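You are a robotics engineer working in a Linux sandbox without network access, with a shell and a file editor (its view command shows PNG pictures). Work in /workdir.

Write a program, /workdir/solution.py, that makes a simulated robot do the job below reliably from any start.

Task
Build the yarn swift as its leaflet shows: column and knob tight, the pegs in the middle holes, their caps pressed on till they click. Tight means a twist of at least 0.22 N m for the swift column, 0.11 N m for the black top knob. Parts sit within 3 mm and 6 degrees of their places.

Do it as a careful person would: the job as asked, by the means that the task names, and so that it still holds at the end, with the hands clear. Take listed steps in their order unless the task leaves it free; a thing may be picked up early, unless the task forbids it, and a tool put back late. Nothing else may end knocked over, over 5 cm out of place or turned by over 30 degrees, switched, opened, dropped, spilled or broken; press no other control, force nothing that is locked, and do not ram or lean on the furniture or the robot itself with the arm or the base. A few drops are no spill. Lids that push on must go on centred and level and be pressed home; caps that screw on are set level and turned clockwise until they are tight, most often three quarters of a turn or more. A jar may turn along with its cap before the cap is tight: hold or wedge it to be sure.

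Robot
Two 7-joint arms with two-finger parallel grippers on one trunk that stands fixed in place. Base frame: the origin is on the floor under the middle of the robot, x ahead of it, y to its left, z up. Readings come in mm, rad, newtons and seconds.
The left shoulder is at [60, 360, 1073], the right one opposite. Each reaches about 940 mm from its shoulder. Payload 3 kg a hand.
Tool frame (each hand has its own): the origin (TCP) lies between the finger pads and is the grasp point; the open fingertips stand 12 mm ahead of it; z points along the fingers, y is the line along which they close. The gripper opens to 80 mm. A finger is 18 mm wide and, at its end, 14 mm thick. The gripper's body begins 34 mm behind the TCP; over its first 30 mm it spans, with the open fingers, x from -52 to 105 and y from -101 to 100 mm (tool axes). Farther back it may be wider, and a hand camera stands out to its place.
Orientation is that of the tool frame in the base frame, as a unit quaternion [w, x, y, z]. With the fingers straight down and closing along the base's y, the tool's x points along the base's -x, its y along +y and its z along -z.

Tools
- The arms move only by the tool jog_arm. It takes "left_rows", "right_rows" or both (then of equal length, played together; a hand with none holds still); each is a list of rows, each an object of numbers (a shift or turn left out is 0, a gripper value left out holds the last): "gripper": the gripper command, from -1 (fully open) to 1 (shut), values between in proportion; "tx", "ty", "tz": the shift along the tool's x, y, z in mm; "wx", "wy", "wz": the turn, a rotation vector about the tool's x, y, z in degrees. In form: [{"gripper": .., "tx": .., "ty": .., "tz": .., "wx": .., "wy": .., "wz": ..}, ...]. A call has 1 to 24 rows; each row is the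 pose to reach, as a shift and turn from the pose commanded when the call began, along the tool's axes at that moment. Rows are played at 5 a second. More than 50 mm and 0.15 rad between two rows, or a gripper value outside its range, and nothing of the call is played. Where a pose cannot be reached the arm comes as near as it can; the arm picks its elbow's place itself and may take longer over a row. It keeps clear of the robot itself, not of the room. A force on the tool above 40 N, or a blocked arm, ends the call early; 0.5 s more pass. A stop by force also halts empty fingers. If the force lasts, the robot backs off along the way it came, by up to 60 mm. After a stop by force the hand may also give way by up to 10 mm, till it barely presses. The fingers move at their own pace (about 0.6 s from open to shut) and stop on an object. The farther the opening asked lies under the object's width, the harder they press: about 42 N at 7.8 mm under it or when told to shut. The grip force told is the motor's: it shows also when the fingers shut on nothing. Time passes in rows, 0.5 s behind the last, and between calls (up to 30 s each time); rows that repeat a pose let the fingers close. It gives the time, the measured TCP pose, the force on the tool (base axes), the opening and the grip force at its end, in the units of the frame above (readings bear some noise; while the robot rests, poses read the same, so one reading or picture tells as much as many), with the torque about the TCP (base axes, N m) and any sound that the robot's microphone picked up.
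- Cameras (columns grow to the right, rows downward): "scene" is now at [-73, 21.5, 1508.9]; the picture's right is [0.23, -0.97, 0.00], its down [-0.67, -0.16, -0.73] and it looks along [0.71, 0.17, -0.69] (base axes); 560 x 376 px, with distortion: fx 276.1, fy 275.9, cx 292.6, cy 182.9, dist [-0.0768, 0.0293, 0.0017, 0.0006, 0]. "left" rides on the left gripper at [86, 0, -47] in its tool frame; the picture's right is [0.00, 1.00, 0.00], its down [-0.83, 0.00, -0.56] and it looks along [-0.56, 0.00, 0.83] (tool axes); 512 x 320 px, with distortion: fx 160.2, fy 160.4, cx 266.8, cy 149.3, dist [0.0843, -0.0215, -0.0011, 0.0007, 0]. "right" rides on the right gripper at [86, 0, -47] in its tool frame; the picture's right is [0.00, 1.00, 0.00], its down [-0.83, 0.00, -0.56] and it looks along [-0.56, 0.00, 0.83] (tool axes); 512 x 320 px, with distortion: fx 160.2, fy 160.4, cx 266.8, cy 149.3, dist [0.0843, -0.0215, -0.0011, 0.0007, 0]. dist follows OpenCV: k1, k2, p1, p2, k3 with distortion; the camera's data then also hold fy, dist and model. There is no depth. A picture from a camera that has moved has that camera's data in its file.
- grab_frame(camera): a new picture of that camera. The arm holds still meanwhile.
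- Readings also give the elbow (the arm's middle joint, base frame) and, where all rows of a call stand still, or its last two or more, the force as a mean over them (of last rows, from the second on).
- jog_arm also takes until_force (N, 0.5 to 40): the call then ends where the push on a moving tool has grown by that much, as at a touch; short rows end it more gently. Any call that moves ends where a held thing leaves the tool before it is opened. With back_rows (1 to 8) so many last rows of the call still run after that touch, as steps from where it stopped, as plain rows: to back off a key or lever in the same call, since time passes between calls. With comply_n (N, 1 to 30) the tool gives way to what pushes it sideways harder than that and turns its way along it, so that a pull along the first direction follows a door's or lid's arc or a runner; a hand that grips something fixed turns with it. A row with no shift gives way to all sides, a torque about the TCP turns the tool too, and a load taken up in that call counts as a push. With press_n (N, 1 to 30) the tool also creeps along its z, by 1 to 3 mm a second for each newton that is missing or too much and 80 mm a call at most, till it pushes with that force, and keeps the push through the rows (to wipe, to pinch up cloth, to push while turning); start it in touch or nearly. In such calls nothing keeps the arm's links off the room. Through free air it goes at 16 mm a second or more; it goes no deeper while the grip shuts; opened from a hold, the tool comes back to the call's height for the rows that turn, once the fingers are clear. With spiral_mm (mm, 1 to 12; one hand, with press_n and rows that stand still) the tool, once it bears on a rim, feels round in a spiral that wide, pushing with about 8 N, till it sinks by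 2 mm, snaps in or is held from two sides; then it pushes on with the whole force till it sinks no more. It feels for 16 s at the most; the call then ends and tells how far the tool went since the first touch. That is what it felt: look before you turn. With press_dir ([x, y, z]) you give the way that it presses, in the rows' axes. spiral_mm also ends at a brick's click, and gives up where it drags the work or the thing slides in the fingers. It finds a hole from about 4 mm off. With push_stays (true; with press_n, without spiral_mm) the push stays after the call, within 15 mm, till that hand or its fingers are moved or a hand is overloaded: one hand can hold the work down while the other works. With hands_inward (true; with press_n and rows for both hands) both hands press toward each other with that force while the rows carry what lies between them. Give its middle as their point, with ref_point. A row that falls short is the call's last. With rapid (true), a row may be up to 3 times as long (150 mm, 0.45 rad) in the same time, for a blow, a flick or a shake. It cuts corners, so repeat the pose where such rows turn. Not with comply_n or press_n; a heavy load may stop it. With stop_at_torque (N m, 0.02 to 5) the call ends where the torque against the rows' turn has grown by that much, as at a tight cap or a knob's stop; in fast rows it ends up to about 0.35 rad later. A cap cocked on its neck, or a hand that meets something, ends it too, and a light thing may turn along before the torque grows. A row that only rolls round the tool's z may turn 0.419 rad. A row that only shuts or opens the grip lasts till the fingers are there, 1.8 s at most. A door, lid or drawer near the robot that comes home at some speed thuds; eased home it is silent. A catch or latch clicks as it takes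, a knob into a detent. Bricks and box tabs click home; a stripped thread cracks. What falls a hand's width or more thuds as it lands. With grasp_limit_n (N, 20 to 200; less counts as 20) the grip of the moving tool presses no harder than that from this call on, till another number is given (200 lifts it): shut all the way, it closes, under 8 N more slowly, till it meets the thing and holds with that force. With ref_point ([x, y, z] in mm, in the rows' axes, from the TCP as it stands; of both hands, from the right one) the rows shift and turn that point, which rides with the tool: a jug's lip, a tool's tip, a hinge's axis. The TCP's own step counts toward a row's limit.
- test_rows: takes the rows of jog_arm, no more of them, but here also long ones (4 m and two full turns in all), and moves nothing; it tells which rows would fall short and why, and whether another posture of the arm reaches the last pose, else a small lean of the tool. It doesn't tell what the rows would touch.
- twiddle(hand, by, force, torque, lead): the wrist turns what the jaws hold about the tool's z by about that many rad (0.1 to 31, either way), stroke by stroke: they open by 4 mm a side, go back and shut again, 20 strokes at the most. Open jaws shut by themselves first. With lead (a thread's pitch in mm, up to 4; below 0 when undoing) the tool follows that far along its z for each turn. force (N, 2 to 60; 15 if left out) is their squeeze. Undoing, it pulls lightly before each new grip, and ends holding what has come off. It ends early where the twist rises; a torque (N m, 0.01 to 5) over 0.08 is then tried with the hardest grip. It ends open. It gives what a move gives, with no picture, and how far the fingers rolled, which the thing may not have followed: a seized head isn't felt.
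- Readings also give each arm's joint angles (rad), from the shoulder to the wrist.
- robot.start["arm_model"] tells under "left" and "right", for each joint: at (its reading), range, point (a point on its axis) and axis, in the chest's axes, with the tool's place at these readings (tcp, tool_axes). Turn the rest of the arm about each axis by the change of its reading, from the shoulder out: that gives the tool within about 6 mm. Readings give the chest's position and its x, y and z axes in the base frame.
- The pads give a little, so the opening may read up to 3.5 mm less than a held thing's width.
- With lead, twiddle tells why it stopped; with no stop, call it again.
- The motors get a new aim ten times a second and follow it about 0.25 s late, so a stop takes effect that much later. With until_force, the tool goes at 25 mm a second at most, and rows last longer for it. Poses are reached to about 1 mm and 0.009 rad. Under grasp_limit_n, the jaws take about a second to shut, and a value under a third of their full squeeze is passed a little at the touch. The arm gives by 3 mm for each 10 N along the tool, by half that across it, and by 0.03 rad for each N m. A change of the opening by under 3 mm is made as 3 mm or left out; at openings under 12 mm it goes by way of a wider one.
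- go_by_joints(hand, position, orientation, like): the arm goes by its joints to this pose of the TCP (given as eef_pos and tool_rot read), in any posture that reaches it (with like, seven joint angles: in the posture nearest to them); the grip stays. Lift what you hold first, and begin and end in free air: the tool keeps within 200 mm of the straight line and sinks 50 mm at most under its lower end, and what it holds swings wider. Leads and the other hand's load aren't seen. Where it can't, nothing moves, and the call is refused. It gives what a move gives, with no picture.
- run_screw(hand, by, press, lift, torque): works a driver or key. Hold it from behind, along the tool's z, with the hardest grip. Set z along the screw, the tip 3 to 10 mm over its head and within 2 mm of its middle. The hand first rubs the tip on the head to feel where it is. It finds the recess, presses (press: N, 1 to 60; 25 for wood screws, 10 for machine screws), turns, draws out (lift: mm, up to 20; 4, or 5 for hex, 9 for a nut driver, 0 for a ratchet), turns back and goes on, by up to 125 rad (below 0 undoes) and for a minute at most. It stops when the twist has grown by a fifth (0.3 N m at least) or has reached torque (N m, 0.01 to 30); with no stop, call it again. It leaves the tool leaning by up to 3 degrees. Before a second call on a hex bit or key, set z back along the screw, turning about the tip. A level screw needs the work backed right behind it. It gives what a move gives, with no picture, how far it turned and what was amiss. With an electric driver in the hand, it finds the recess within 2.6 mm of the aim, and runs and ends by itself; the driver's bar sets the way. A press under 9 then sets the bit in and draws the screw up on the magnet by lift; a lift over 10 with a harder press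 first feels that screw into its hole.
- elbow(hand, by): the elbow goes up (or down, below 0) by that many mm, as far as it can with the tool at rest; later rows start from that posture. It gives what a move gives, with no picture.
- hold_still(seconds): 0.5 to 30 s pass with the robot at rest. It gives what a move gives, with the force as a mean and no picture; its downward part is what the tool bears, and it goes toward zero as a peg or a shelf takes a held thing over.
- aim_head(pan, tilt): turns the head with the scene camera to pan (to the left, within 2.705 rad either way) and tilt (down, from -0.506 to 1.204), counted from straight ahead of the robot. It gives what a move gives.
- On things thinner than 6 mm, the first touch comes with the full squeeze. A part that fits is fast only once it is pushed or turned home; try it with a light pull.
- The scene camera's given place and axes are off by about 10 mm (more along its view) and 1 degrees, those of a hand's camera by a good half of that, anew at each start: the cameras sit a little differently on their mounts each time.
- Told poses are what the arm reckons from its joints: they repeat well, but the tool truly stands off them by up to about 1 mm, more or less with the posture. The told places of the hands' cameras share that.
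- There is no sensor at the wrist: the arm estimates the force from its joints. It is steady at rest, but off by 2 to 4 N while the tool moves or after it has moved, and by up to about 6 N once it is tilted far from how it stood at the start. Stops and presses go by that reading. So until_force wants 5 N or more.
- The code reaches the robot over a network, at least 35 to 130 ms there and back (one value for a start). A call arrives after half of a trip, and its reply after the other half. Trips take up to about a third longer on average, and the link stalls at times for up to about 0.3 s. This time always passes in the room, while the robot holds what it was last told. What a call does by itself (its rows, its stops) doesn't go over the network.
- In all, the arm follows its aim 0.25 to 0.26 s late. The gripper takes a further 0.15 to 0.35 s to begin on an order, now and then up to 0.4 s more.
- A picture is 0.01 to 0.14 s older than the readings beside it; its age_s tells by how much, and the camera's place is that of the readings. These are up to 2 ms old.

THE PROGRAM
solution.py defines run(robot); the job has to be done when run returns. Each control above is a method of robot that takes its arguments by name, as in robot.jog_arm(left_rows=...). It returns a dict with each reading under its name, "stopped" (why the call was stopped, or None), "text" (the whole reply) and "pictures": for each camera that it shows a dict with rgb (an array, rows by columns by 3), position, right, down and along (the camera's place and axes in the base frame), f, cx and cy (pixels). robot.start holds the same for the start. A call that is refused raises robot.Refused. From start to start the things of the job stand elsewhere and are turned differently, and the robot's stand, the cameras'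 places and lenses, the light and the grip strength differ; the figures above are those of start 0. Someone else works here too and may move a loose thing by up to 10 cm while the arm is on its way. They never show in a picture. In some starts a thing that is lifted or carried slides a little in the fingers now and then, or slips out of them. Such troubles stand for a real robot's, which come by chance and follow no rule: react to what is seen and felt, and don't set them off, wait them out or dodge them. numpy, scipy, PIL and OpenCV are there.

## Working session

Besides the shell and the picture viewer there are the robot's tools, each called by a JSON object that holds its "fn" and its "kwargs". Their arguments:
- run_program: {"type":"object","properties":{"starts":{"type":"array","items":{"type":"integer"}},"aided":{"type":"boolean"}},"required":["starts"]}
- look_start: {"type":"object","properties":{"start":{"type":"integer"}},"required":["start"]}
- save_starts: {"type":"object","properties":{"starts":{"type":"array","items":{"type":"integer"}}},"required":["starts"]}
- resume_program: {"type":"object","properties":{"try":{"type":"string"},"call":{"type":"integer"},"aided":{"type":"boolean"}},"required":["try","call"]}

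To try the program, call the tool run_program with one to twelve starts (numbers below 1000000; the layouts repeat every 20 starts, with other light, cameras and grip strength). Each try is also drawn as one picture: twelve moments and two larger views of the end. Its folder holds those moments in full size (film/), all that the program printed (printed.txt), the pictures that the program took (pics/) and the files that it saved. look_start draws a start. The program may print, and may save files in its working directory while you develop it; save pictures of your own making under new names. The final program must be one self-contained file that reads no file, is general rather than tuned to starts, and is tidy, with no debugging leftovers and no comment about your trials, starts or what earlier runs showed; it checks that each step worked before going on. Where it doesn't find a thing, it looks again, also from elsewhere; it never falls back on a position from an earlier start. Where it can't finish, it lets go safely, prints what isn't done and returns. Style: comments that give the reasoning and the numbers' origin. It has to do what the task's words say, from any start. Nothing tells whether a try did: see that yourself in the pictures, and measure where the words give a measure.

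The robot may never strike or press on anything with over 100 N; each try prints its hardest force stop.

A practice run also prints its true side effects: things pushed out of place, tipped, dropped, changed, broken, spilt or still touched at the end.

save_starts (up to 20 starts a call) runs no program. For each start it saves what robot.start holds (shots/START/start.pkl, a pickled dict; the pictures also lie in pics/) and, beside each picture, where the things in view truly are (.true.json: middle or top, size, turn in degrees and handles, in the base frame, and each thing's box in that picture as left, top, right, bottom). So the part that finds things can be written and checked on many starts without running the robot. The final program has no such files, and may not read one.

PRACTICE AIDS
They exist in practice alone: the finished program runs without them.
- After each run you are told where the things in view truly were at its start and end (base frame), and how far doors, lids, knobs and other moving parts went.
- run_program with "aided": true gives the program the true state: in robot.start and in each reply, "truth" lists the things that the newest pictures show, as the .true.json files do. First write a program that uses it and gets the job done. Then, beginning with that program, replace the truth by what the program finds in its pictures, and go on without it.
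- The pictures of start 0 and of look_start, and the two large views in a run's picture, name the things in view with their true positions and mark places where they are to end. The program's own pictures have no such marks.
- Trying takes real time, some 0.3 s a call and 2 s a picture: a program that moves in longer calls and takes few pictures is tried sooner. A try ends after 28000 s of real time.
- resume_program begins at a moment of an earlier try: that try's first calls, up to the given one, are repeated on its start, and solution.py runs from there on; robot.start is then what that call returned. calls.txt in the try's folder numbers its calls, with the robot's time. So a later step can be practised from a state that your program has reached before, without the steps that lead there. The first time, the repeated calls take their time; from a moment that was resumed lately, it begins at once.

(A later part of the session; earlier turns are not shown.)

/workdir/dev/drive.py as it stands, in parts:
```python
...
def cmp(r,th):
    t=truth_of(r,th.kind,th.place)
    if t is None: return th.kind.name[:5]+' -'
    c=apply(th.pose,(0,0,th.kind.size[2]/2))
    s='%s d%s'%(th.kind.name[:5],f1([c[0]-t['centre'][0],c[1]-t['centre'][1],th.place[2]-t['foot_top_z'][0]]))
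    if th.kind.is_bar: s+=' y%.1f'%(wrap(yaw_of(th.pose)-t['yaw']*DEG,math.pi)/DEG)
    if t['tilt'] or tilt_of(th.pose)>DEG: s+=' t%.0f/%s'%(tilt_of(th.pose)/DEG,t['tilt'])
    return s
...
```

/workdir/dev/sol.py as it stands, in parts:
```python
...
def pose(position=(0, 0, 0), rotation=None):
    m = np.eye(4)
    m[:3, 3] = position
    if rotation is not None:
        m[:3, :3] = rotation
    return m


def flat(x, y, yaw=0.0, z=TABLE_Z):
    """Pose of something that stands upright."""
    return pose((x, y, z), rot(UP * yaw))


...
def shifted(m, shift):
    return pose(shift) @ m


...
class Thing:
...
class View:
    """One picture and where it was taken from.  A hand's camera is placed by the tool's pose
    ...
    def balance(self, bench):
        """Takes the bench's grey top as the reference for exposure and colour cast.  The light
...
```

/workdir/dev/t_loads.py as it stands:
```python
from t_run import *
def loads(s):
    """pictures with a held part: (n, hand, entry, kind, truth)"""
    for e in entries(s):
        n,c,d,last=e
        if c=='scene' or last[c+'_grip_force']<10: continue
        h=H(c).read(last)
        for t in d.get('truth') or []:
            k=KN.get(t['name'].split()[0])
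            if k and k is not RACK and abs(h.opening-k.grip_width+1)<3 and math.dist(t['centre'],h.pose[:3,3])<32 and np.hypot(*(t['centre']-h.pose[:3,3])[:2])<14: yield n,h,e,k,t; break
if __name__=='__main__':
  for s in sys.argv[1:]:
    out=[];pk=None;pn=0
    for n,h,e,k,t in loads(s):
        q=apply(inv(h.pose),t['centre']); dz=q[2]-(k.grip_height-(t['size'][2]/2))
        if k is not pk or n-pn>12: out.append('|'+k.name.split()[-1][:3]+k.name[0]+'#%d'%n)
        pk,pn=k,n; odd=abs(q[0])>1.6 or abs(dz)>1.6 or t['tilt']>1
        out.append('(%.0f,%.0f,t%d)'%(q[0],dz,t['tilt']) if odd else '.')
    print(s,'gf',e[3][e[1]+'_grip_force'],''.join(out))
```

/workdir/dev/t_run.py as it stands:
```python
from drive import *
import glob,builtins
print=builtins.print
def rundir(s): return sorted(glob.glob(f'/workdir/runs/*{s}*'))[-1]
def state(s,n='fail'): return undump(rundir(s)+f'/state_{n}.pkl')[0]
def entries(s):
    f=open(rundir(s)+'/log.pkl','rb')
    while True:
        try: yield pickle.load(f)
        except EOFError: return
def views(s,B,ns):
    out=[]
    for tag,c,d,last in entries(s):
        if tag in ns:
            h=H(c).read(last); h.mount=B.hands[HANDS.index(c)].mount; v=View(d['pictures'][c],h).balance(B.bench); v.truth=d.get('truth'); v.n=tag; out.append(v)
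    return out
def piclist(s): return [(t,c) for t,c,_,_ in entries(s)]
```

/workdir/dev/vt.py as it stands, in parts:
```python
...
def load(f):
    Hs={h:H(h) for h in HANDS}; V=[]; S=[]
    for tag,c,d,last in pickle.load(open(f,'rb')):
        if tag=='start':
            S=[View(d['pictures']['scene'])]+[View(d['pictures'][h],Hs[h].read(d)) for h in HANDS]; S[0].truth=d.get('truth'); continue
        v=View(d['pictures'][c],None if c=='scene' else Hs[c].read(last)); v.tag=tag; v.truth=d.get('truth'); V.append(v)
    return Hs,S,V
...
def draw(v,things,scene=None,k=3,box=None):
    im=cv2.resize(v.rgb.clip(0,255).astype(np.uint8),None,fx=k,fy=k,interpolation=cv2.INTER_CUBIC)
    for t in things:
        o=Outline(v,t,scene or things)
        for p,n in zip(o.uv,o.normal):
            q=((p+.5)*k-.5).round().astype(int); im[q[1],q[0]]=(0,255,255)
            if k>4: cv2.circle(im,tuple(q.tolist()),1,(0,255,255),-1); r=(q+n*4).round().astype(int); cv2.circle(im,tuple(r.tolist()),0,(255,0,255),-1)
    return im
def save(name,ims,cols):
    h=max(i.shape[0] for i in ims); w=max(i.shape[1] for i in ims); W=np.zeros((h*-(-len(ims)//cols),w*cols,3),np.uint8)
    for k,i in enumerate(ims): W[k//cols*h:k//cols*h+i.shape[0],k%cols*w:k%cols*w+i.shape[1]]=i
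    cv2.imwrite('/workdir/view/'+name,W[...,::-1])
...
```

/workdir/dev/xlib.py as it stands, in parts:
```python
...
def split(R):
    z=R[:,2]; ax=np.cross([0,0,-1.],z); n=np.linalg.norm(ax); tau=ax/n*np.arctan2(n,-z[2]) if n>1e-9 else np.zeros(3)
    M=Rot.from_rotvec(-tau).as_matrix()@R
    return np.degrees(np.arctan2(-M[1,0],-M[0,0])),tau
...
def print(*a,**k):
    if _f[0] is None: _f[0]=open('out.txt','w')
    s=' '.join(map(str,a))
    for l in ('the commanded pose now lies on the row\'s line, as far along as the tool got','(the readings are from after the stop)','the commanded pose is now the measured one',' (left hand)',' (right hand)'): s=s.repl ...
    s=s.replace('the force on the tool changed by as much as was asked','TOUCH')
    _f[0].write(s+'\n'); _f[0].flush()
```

```bash
cd /workdir; for s in 162 168 171 172 174 175 176 177 178 179; do echo == $s; awk '/^#/{p=0} /mount peg/{p=1; printf "\n%s ",$1} p&&/load peg/{s=$0; sub(/.*d\[/,"",s); split(s,a,/[] ]/); t=$0; sub(/.*in hand \[/,"",t); split(t,b,/[] ]/); split($NF,e,"*"); printf "z%s(%s)e%s ",b[3],a[3],e[1]} p&&/aim error/{printf "aim%s%s ",$5,$6} p&&/feel_in/{printf "%s%s ",substr($2,1,1),$4} p&&/glide/{g=$3"/"$5} p&&/^   swift peg/{split($NF,e,"*"); printf "z%s END e%s %s",g,e[1],($0~/\/90/?"FELL":"")}' runs/038_start$s/out.txt; echo; done | grep -v '^$' | cut -c1-260
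```

```text
== 162
#697 z57.3(-1.4)e0.39 z57.2(-1.7)e0.45 z57.2(-0.7)e0.42 aim[0.81.1] T0 z132.3/0.1 END e0.54 
#718 z57.0(-0.6)e0.51 z56.9(-0.4)e0.47 z56.8(0.3)e0.47 aim[0.3-1.2] T0 z131.5/-0.4 END e0.47 
#739 z56.7(-0.3)e0.47 z56.6(-0.2)e0.63 z56.5(0.2)e0.66 aim[0.2-0.5] T0 z131.3/-0.2 END e0.74 
#760 z57.3(-0.5)e0.55 z57.3(-0.2)e0.56 z57.4(-0.0)e0.64 aim[-1.0-0.7] T0 z132.3/0.1 END e0.65 
== 168
#589 z57.3(0.1)e0.46 z57.3(0.2)e0.66 z57.4(-0.2)e0.45 aim[-0.90.2] T0 z132.8/0.5 END e0.71 
#610 z57.0(0.2)e0.45 z57.0(0.1)e0.56 z57.0(0.4)e0.61 aim[-0.9-0.4] T0 z132.1/0.3 END e0.74 
#631 z56.7(0.1)e0.60 z56.6(0.4)e0.57 z56.5(1.1)e0.49 aim[0.6-0.2] T0 z131.4/0.3 END e0.67 
#668 z57.3(0.0)e0.32 z57.3(-0.5)e0.56 z57.3(-0.5)e0.47 aim[-0.80.1] T0 z131.8/0.9 END e0.65 
== 171
#516 z56.9(-0.0)e0.55 z65.8(0.4)e0.63 z77.4(-11.8)e0.45 aim[-0.90.9] T0 z152.2/-0.2 END e0.32 FELL
#537 z56.9(-0.1)e0.56 z56.8(-0.2)e0.55 z56.7(0.5)e0.64 aim[-0.30.3] T0 z132.2/0.2 END e0.76 
#556 z57.2(0.3)e0.53 z75.5(1.3)e0.70 z75.5(1.7)e0.55 aim[-2.00.1] T0 z151.1/0.5 END e0.64 
#576 z57.4(0.5)e0.52 z57.4(0.6)e0.45 z57.4(0.1)e0.64 aim[-0.30.1] T0 z132.1/0.2 END e0.62 
== 172
#549 z57.1(-0.1)e0.59 z57.1(-0.4)e0.64 z57.1(0.2)e0.59 aim[-0.00.2] T0 z132.4/0.3 END e0.65 
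#588 z57.2(0.2)e0.61 z57.2(0.5)e0.67 z57.3(0.1)e0.69 aim[-0.61.1] T0 z132.4/0.4 END e0.82 
#608 z56.8(0.3)e0.49 z56.7(0.7)e0.55 z56.7(0.3)e0.40 aim[1.1-0.1] T0 z132.6/0.4 END e0.45 
#630 z57.2(0.1)e0.31 z57.0(-0.2)e0.43 z56.8(0.5)e0.43 aim[0.51.3] T0 z132.2/0.7 END e0.65 
== 174
#502 z57.3(0.1)e0.52 z60.4(-3.2)e0.52 z60.4(-2.5)e0.46 aim[2.3-1.1] T0 z137.4/1.8 END e0.48 FELL
#523 z57.3(0.0)e0.52 z57.1(-0.2)e0.63 z57.0(0.6)e0.73 aim[-0.20.8] T0 z131.4/-0.3 END e0.81 
#543 z56.5(0.1)e0.56 z56.4(-0.1)e0.56 z56.3(-0.0)e0.59 aim[0.8-1.3] T0 z131.6/-0.1 END e0.54 
#565 z56.7(0.2)e0.50 z56.7(0.8)e0.52 z56.7(0.2)e0.58 aim[0.0-1.4] T0 z132.2/0.5 END e0.74 
== 175
#626 z57.0(-0.9)e0.47 z57.0(-0.5)e0.69 z58.6(-1.7)e0.54 aim[-0.30.7] F1 z58.6(-2.5)e0.68 z58.7(-2.3)e0.54 aim[0.31.1] F1 z58.7(-2.2)e0.70 z58.7(-2.5)e0.56 aim[0.10.9] T0 z133.5/0.5 END e0.52 
#664 z56.6(-0.8)e0.46 z56.5(-0.9)e0.57 z58.2(-2.3)e0.55 aim[1.4-1.8] T0 z134.5/1.0 END e0.70 
#687 z56.9(-0.3)e0.60 z57.0(-0.4)e0.60 z58.9(-2.9)e0.57 aim[0.6-0.7] F1 z58.9(-2.3)e0.60 z59.0(-2.5)e0.58 aim[1.1-0.5] F1 z59.0(-1.7)e0.56 z59.0(-2.4)e0.58 aim[0.9-0.1] T0 z134.0/-0.0 END e0.70 
#727 z56.5(-0.5)e0.46 z56.6(-0.3)e0.62 z56.6(0.4)e0.64 aim[-0.0-0.3] T0 z132.1/0.5 END e0.82 
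== 176
#555 z57.4(-0.3)e0.44 z57.3(0.1)e0.53 z57.3(0.6)e0.56 aim[-1.30.5] T0 z131.4/0.2 END e0.69 
#575 z56.6(0.2)e0.59 z56.5(0.6)e0.67 z56.5(0.1)e0.45 aim[1.50.7] T0 z132.3/-0.4 END e0.56 
#595 z56.9(-0.2)e0.51 z56.9(-0.3)e0.63 z58.5(-1.3)e0.63 aim[-0.1-0.2] T0 z134.2/0.3 END e0.69 
#619 z56.7(-0.2)e0.53 z56.7(-0.2)e0.54 z56.7(-0.0)e0.64 aim[1.30.8] T0 z131.9/0.3 END e0.68 
== 177
#576 z56.9(-1.1)e0.53 z56.8(-1.0)e0.63 z56.7(-0.9)e0.52 aim[1.2-0.9] T0 z131.8/-0.2 END e0.65 
#596 z57.6(-0.8)e0.45 z57.5(-0.4)e0.39 z86.7(-30.1)e0.44 aim[-2.6-0.3] T0 z162.6/0.7 END e0.33 FELL
#616 z57.5(-0.4)e0.49 z57.5(-0.9)e0.46 z57.5(-0.3)e0.57 aim[-0.10.7] T0 z132.4/0.4 END e0.71 
#636 z56.6(-0.6)e0.65 z56.6(-0.4)e0.61 z56.6(-0.8)e0.56 aim[0.6-0.1] T0 z131.5/0.0 END e0.62 
== 178
#579 z56.8(-1.3)e0.31 z56.9(-1.3)e0.46 z56.9(-1.3)e0.45 aim[0.20.6] T0 z131.9/0.5 END e0.56 
#599 z56.5(-1.0)e0.50 z59.6(-4.2)e0.57 z59.6(-3.6)e0.58 aim[3.40.6] F1 z59.6(-4.2)e0.58 z59.6(-4.1)e0.60 aim[3.6-0.1] F1 z59.6(-3.9)e0.57 z59.6(-3.7)e0.63 aim[3.01.8] T0 z134.1/0.2 END e0.71 
#638 z57.3(-0.5)e0.45 z57.2(-0.7)e0.58 z57.2(-0.7)e0.51 aim[0.3-0.6] T0 z131.7/-0.2 END e0.49 
#658 z57.0(-0.2)e0.60 z86.3(-4.2)e0.61 z86.2(-3.6)e0.61 aim[2.50.1] F1 z86.2(-4.0)e0.56 z86.2(-3.9)e0.64 aim[2.81.1] T1 z163.4/2.1 END e0.28 
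== 179
#528 z57.2(-0.1)e0.54 z57.1(0.3)e0.71 z57.1(-0.2)e0.49 aim[1.0-1.3] T0 z132.8/0.7 END e0.62 
#549 z56.6(-0.0)e0.48 z56.6(0.4)e0.55 z56.6(0.6)e0.62 aim[-1.00.5] T0 z130.4/-0.2 END e0.72 
#569 z56.8(0.2)e0.58 z56.9(0.1)e0.65 z56.9(-0.1)e0.52 aim[-0.0-0.5] T0 z131.4/-0.0 END e0.57 
#590 z56.6(0.5)e0.53 z56.7(0.9)e0.65 z56.7(1.3)e0.65 aim[-0.30.4] T0 z131.8/-0.1 END e0.79 
```

```bash
cd /workdir; cat > dev/t.py <<'E'
from t_loads import *
import re
ims=[]
for s,lo in (('038_start171',516),('038_start177',596),('038_start174',502),('038_start178',599),('038_start178',658),('038_start175',626)):
    B=state(s,lo)
    for n,h,e,k,t in [x for x in loads(s) if lo<x[0]<lo+22][:3]:
        h.mount=B.hands[HANDS.index(h.name)].mount
        true=flat(*t['centre'][:2],t['yaw']*DEG,t['foot_top_z'][0]); true=shifted(true,h.pose[:3,1]*(h.pose[:3,1]@(h.pose[:3,3]-true[:3,3]))*(1,1,0))
        h.load=Thing(k,inv(h.pose)@true); v=View(e[2]['pictures'][h.name],h).balance(B.bench)
        im=draw(v,v.load,v.load,3); cx=int(v.lens[2]*3); im=im[390:,cx-80:cx+80].copy(); cv2.putText(im,'%s %d %.0f'%(s[-3:],n,h.load.pose[2,3]),(3,15),0,.5,(255,0,0),2); ims.append(im)
save('a.png',ims,9)
E
cd dev; OMP_NUM_THREADS=1 python t.py
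```

```text
(no output)
```

View /workdir/view/a.png

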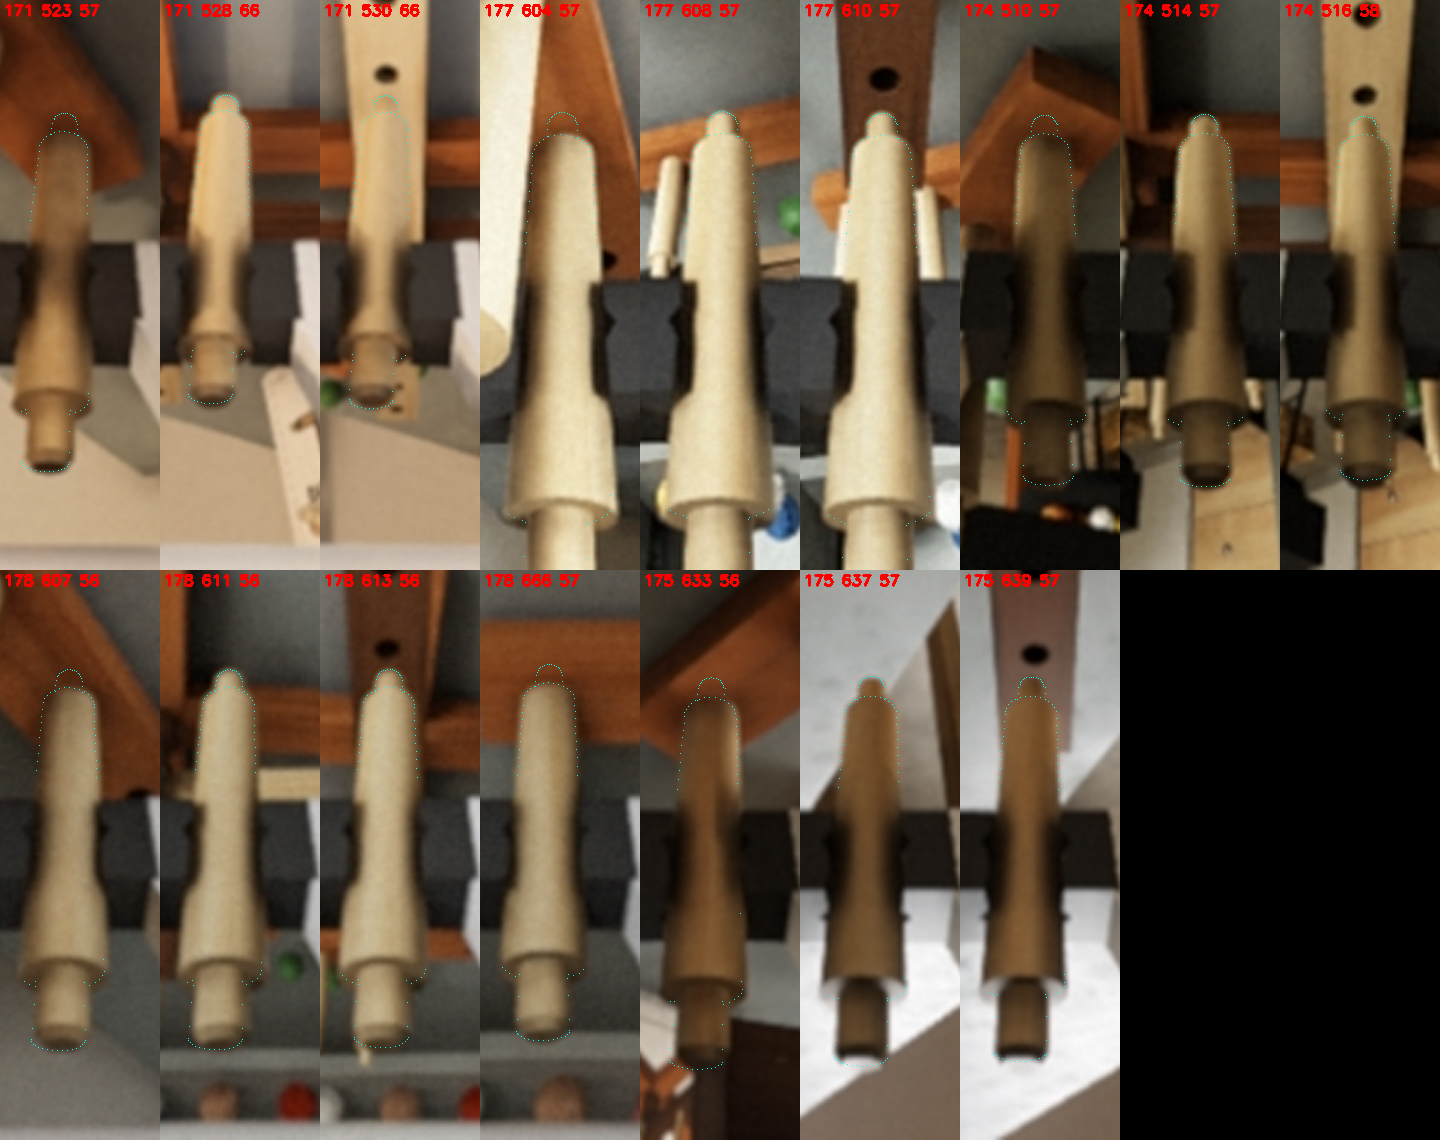

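```bash
cd /workdir; cat > dev/t_ld.py <<'E'
import re,glob,sys,collections,numpy as np
G={'studd':15,'cross':25,'colum':58,'white':12.7,'pale':12.7,'dark':22,'brass':12.5,'black':22,'peg':57,'green':13}
R=collections.defaultdict(list); S=[]; A=collections.defaultdict(list)
for f in sorted(glob.glob('/workdir/runs/%s_*/out.txt'%sys.argv[1])):
    first=None
    for l in open(f):
        if l.startswith('#') and ' t=' in l: first=None; kind=None
        m=re.match(r'   load (\w+) +d\[(\S+) (\S+) (\S+)\].*in hand \[(\S+) (\S+) (\S+)\] (\S+)\*',l)
        if m:
            k=kind=m[1]; dx,dy,dz,x,y,z,e=map(float,m.groups()[1:])
            if first is None: first=(z,dz); continue
            est=z-first[0]; err=-(dz-first[1]); R[k].append(err)
            if abs(est)>1 or abs(err)>2.2: S.append('%s %s est %.1f true %.1f e%.2f'%(f.split('/')[-2][-3:],k,est,est-err,e))
        m=re.match(r'   aim error \(tool xy\) \[(\S+) (\S+)\]',l)
        if m: A[kind].append((float(m[1]),float(m[2])))
for k,v in R.items(): print(k,len(v),np.percentile(v,[0,5,50,95,100]).round(1),'| aim',len(A[k]),A[k] and (np.mean(A[k],0).round(1),np.std(A[k],0).round(1),np.abs(A[k]).max(0)))
print('; '.join(S))
E
python dev/t_ld.py 038
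```

```text
cross 22 [-1.3 -1.2 -0.3  0.4  0.5] | aim 10 (array([-0.9, -0.2]), array([0.4, 0.4]), array([1.6, 1. ]))
colum 29 [-1.1 -1.1 -0.2  0.3  0.5] | aim 10 (array([-0.4, -0.2]), array([0.8, 0.4]), array([1.3, 1.1]))
brass 28 [-0.7 -0.6  0.   0.4  0.7] | aim 10 (array([ 0.2, -0.1]), array([0.8, 0.4]), array([1.6, 0.8]))
black 28 [-1.1 -1.  -0.2  0.6  1. ] | aim 10 (array([-0.3,  0. ]), array([0.4, 0.5]), array([0.9, 1.1]))
green 95 [-1.5 -0.5  0.3  1.1  5.6] | aim 33 (array([0.4, 0.1]), array([1. , 0.5]), array([2.6, 1. ]))
studd 11 [-1.1 -1.1 -0.6 -0.2  0. ] | aim 0 []
white 21 [-0.7 -0.7 -0.1  0.6  0.7] | aim 10 (array([ 0.2, -0.1]), array([0.6, 0.4]), array([1.2, 0.9]))
pale 22 [-2.5 -2.1 -0.9  0.3  0.8] | aim 10 (array([-0.1, -0.5]), array([0.8, 0.3]), array([1.6, 1.1]))
dark 20 [-1.7 -1.3 -0.6  0.1  0.4] | aim 10 (array([ 0.1, -0.2]), array([0.7, 0.4]), array([1.2, 1.1]))
peg 95 [-1.4 -0.9  0.1  3.7 29.3] | aim 47 (array([0.4, 0.1]), array([1.3, 0.8]), array([3.6, 1.8]))
162 pale est -0.2 true 2.3 e0.68; 168 pale est 3.1 true 4.1 e0.75; 168 pale est 5.6 true 6.0 e0.76; 171 peg est 8.9 true 9.3 e0.63; 171 peg est 20.5 true 8.7 e0.45; 171 peg est 18.3 true 19.3 e0.70; 171 peg est 18.3 true 19.7 e0.55; 174 brass est 2.6 true 1.9 e0.64; 174 peg est 3.1 true -0.2 e0.52; 174 peg est 3.1 true 0.5 e0.46; 174 green est 2.6 true 0.4 e0.35; 174 green est 2.6 true 0.0 e0.37; 174 green est 2.6 true -0.2 e0.27; 175 peg est 1.6 true 0.8 e0.54; 175 peg est 1.6 true 0.0 e0.68; 175 peg est 1.7 true 0.3 e0.54; 175 peg est 1.7 true 0.4 e0.70; 175 peg est 1.7 true 0.1 e0.56; 175 peg est 1.6 true 0.1 e0.55; 175 peg est 2.0 true -0.6 e0.57; 175 peg est 2.0 true 0.0 e0.60; 175 peg est 2.1 true -0.1 e0.58; 175 peg est 2.1 true 0.7 e0.56; 175 peg est 2.1 true 0.0 e0.58; 176 green est 4.8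 true -0.8 e0.50; 176 dark est 3.2 true 3.6 e0.80; 176 dark est 3.3 true 3.2 e0.74; 176 peg est 1.6 true 0.5 e0.63; 177 peg est 29.1 true -0.2 e0.44; 178 peg est 3.1 true -0.1 e0.57; 178 peg est 3.1 true 0.5 e0.58; 178 peg est 3.1 true -0.1 e0.58; 178 peg est 3.1 true 0.0 e0.60; 178 peg est 3.1 true 0.2 e0.57; 178 peg est 3.1 true 0.4 e0.63; 178 peg est 29.3 true 25.3 e0.61; 178 peg est 29.2 true 25.8 e0.61; 178 peg est 29.2 true 25.4 e0.56; 178 peg est 29.2 true 25.5 e0.64; 178 peg est 0.1 true -7.3 e0.65
```

```bash
cd /workdir; ls; ls dev; wc -l dev/src/*.py
```

```text
dev
pics
runs
shots
solution.py
src
start0
view
__pycache__
build.sh
cal.pkl
cal0.py
cal6.pkl
col.pkl
cols.pkl
corners.pkl
corners.py
drive.py
ed.py
ev.pkl
far.py
lay.py
lay0.pkl
lay1.pkl
lay10.pkl
lay11.pkl
lay12.pkl
lay13.pkl
lay14.pkl
lay15.pkl
lay16.pkl
lay17.pkl
lay18.pkl
lay19.pkl
lay2.pkl
lay3.pkl
lay4.pkl
lay5.pkl
lay6.pkl
lay7.pkl
lay8.pkl
lay9.pkl
lint.py
loads.pkl
logv.py
m2.py
m3.py
meas.py
mont.py
nb.py
nb2.py
o.sh
pl.sh
plan_all.py
reach.py
rec.py
sol.py
src_035
sum.sh
t.py
t1.py
t2.py
t3.py
t4.py
t5.py
t6.py
t7.py
t_all.py
t_b2.py
t_bench.py
t_cal.py
t_col.py
t_col2.py
t_col3.py
t_col4.py
t_dbg.py
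t_far.py
t_far2.py
t_find.py
t_hold.py
t_ld.py
t_lean.py
t_loads.py
t_nb.py
t_plan.py
t_prof.py
t_room.py
t_run.py
t_sv.py
t_table.py
t_why.py
truth.py
v0.py
vt.py
x2.py
xlib.pywc: 'dev/src/*.py': No such file or directory
```

```bash
cd /workdir/dev/src; cat a_head.py b_parts.py c_view.py
```

```text
bash: cd: /workdir/dev/src: No such file or directory
cat: a_head.py: No such file or directory
cat: b_parts.py: No such file or directory
cat: c_view.py: No such file or directory
```

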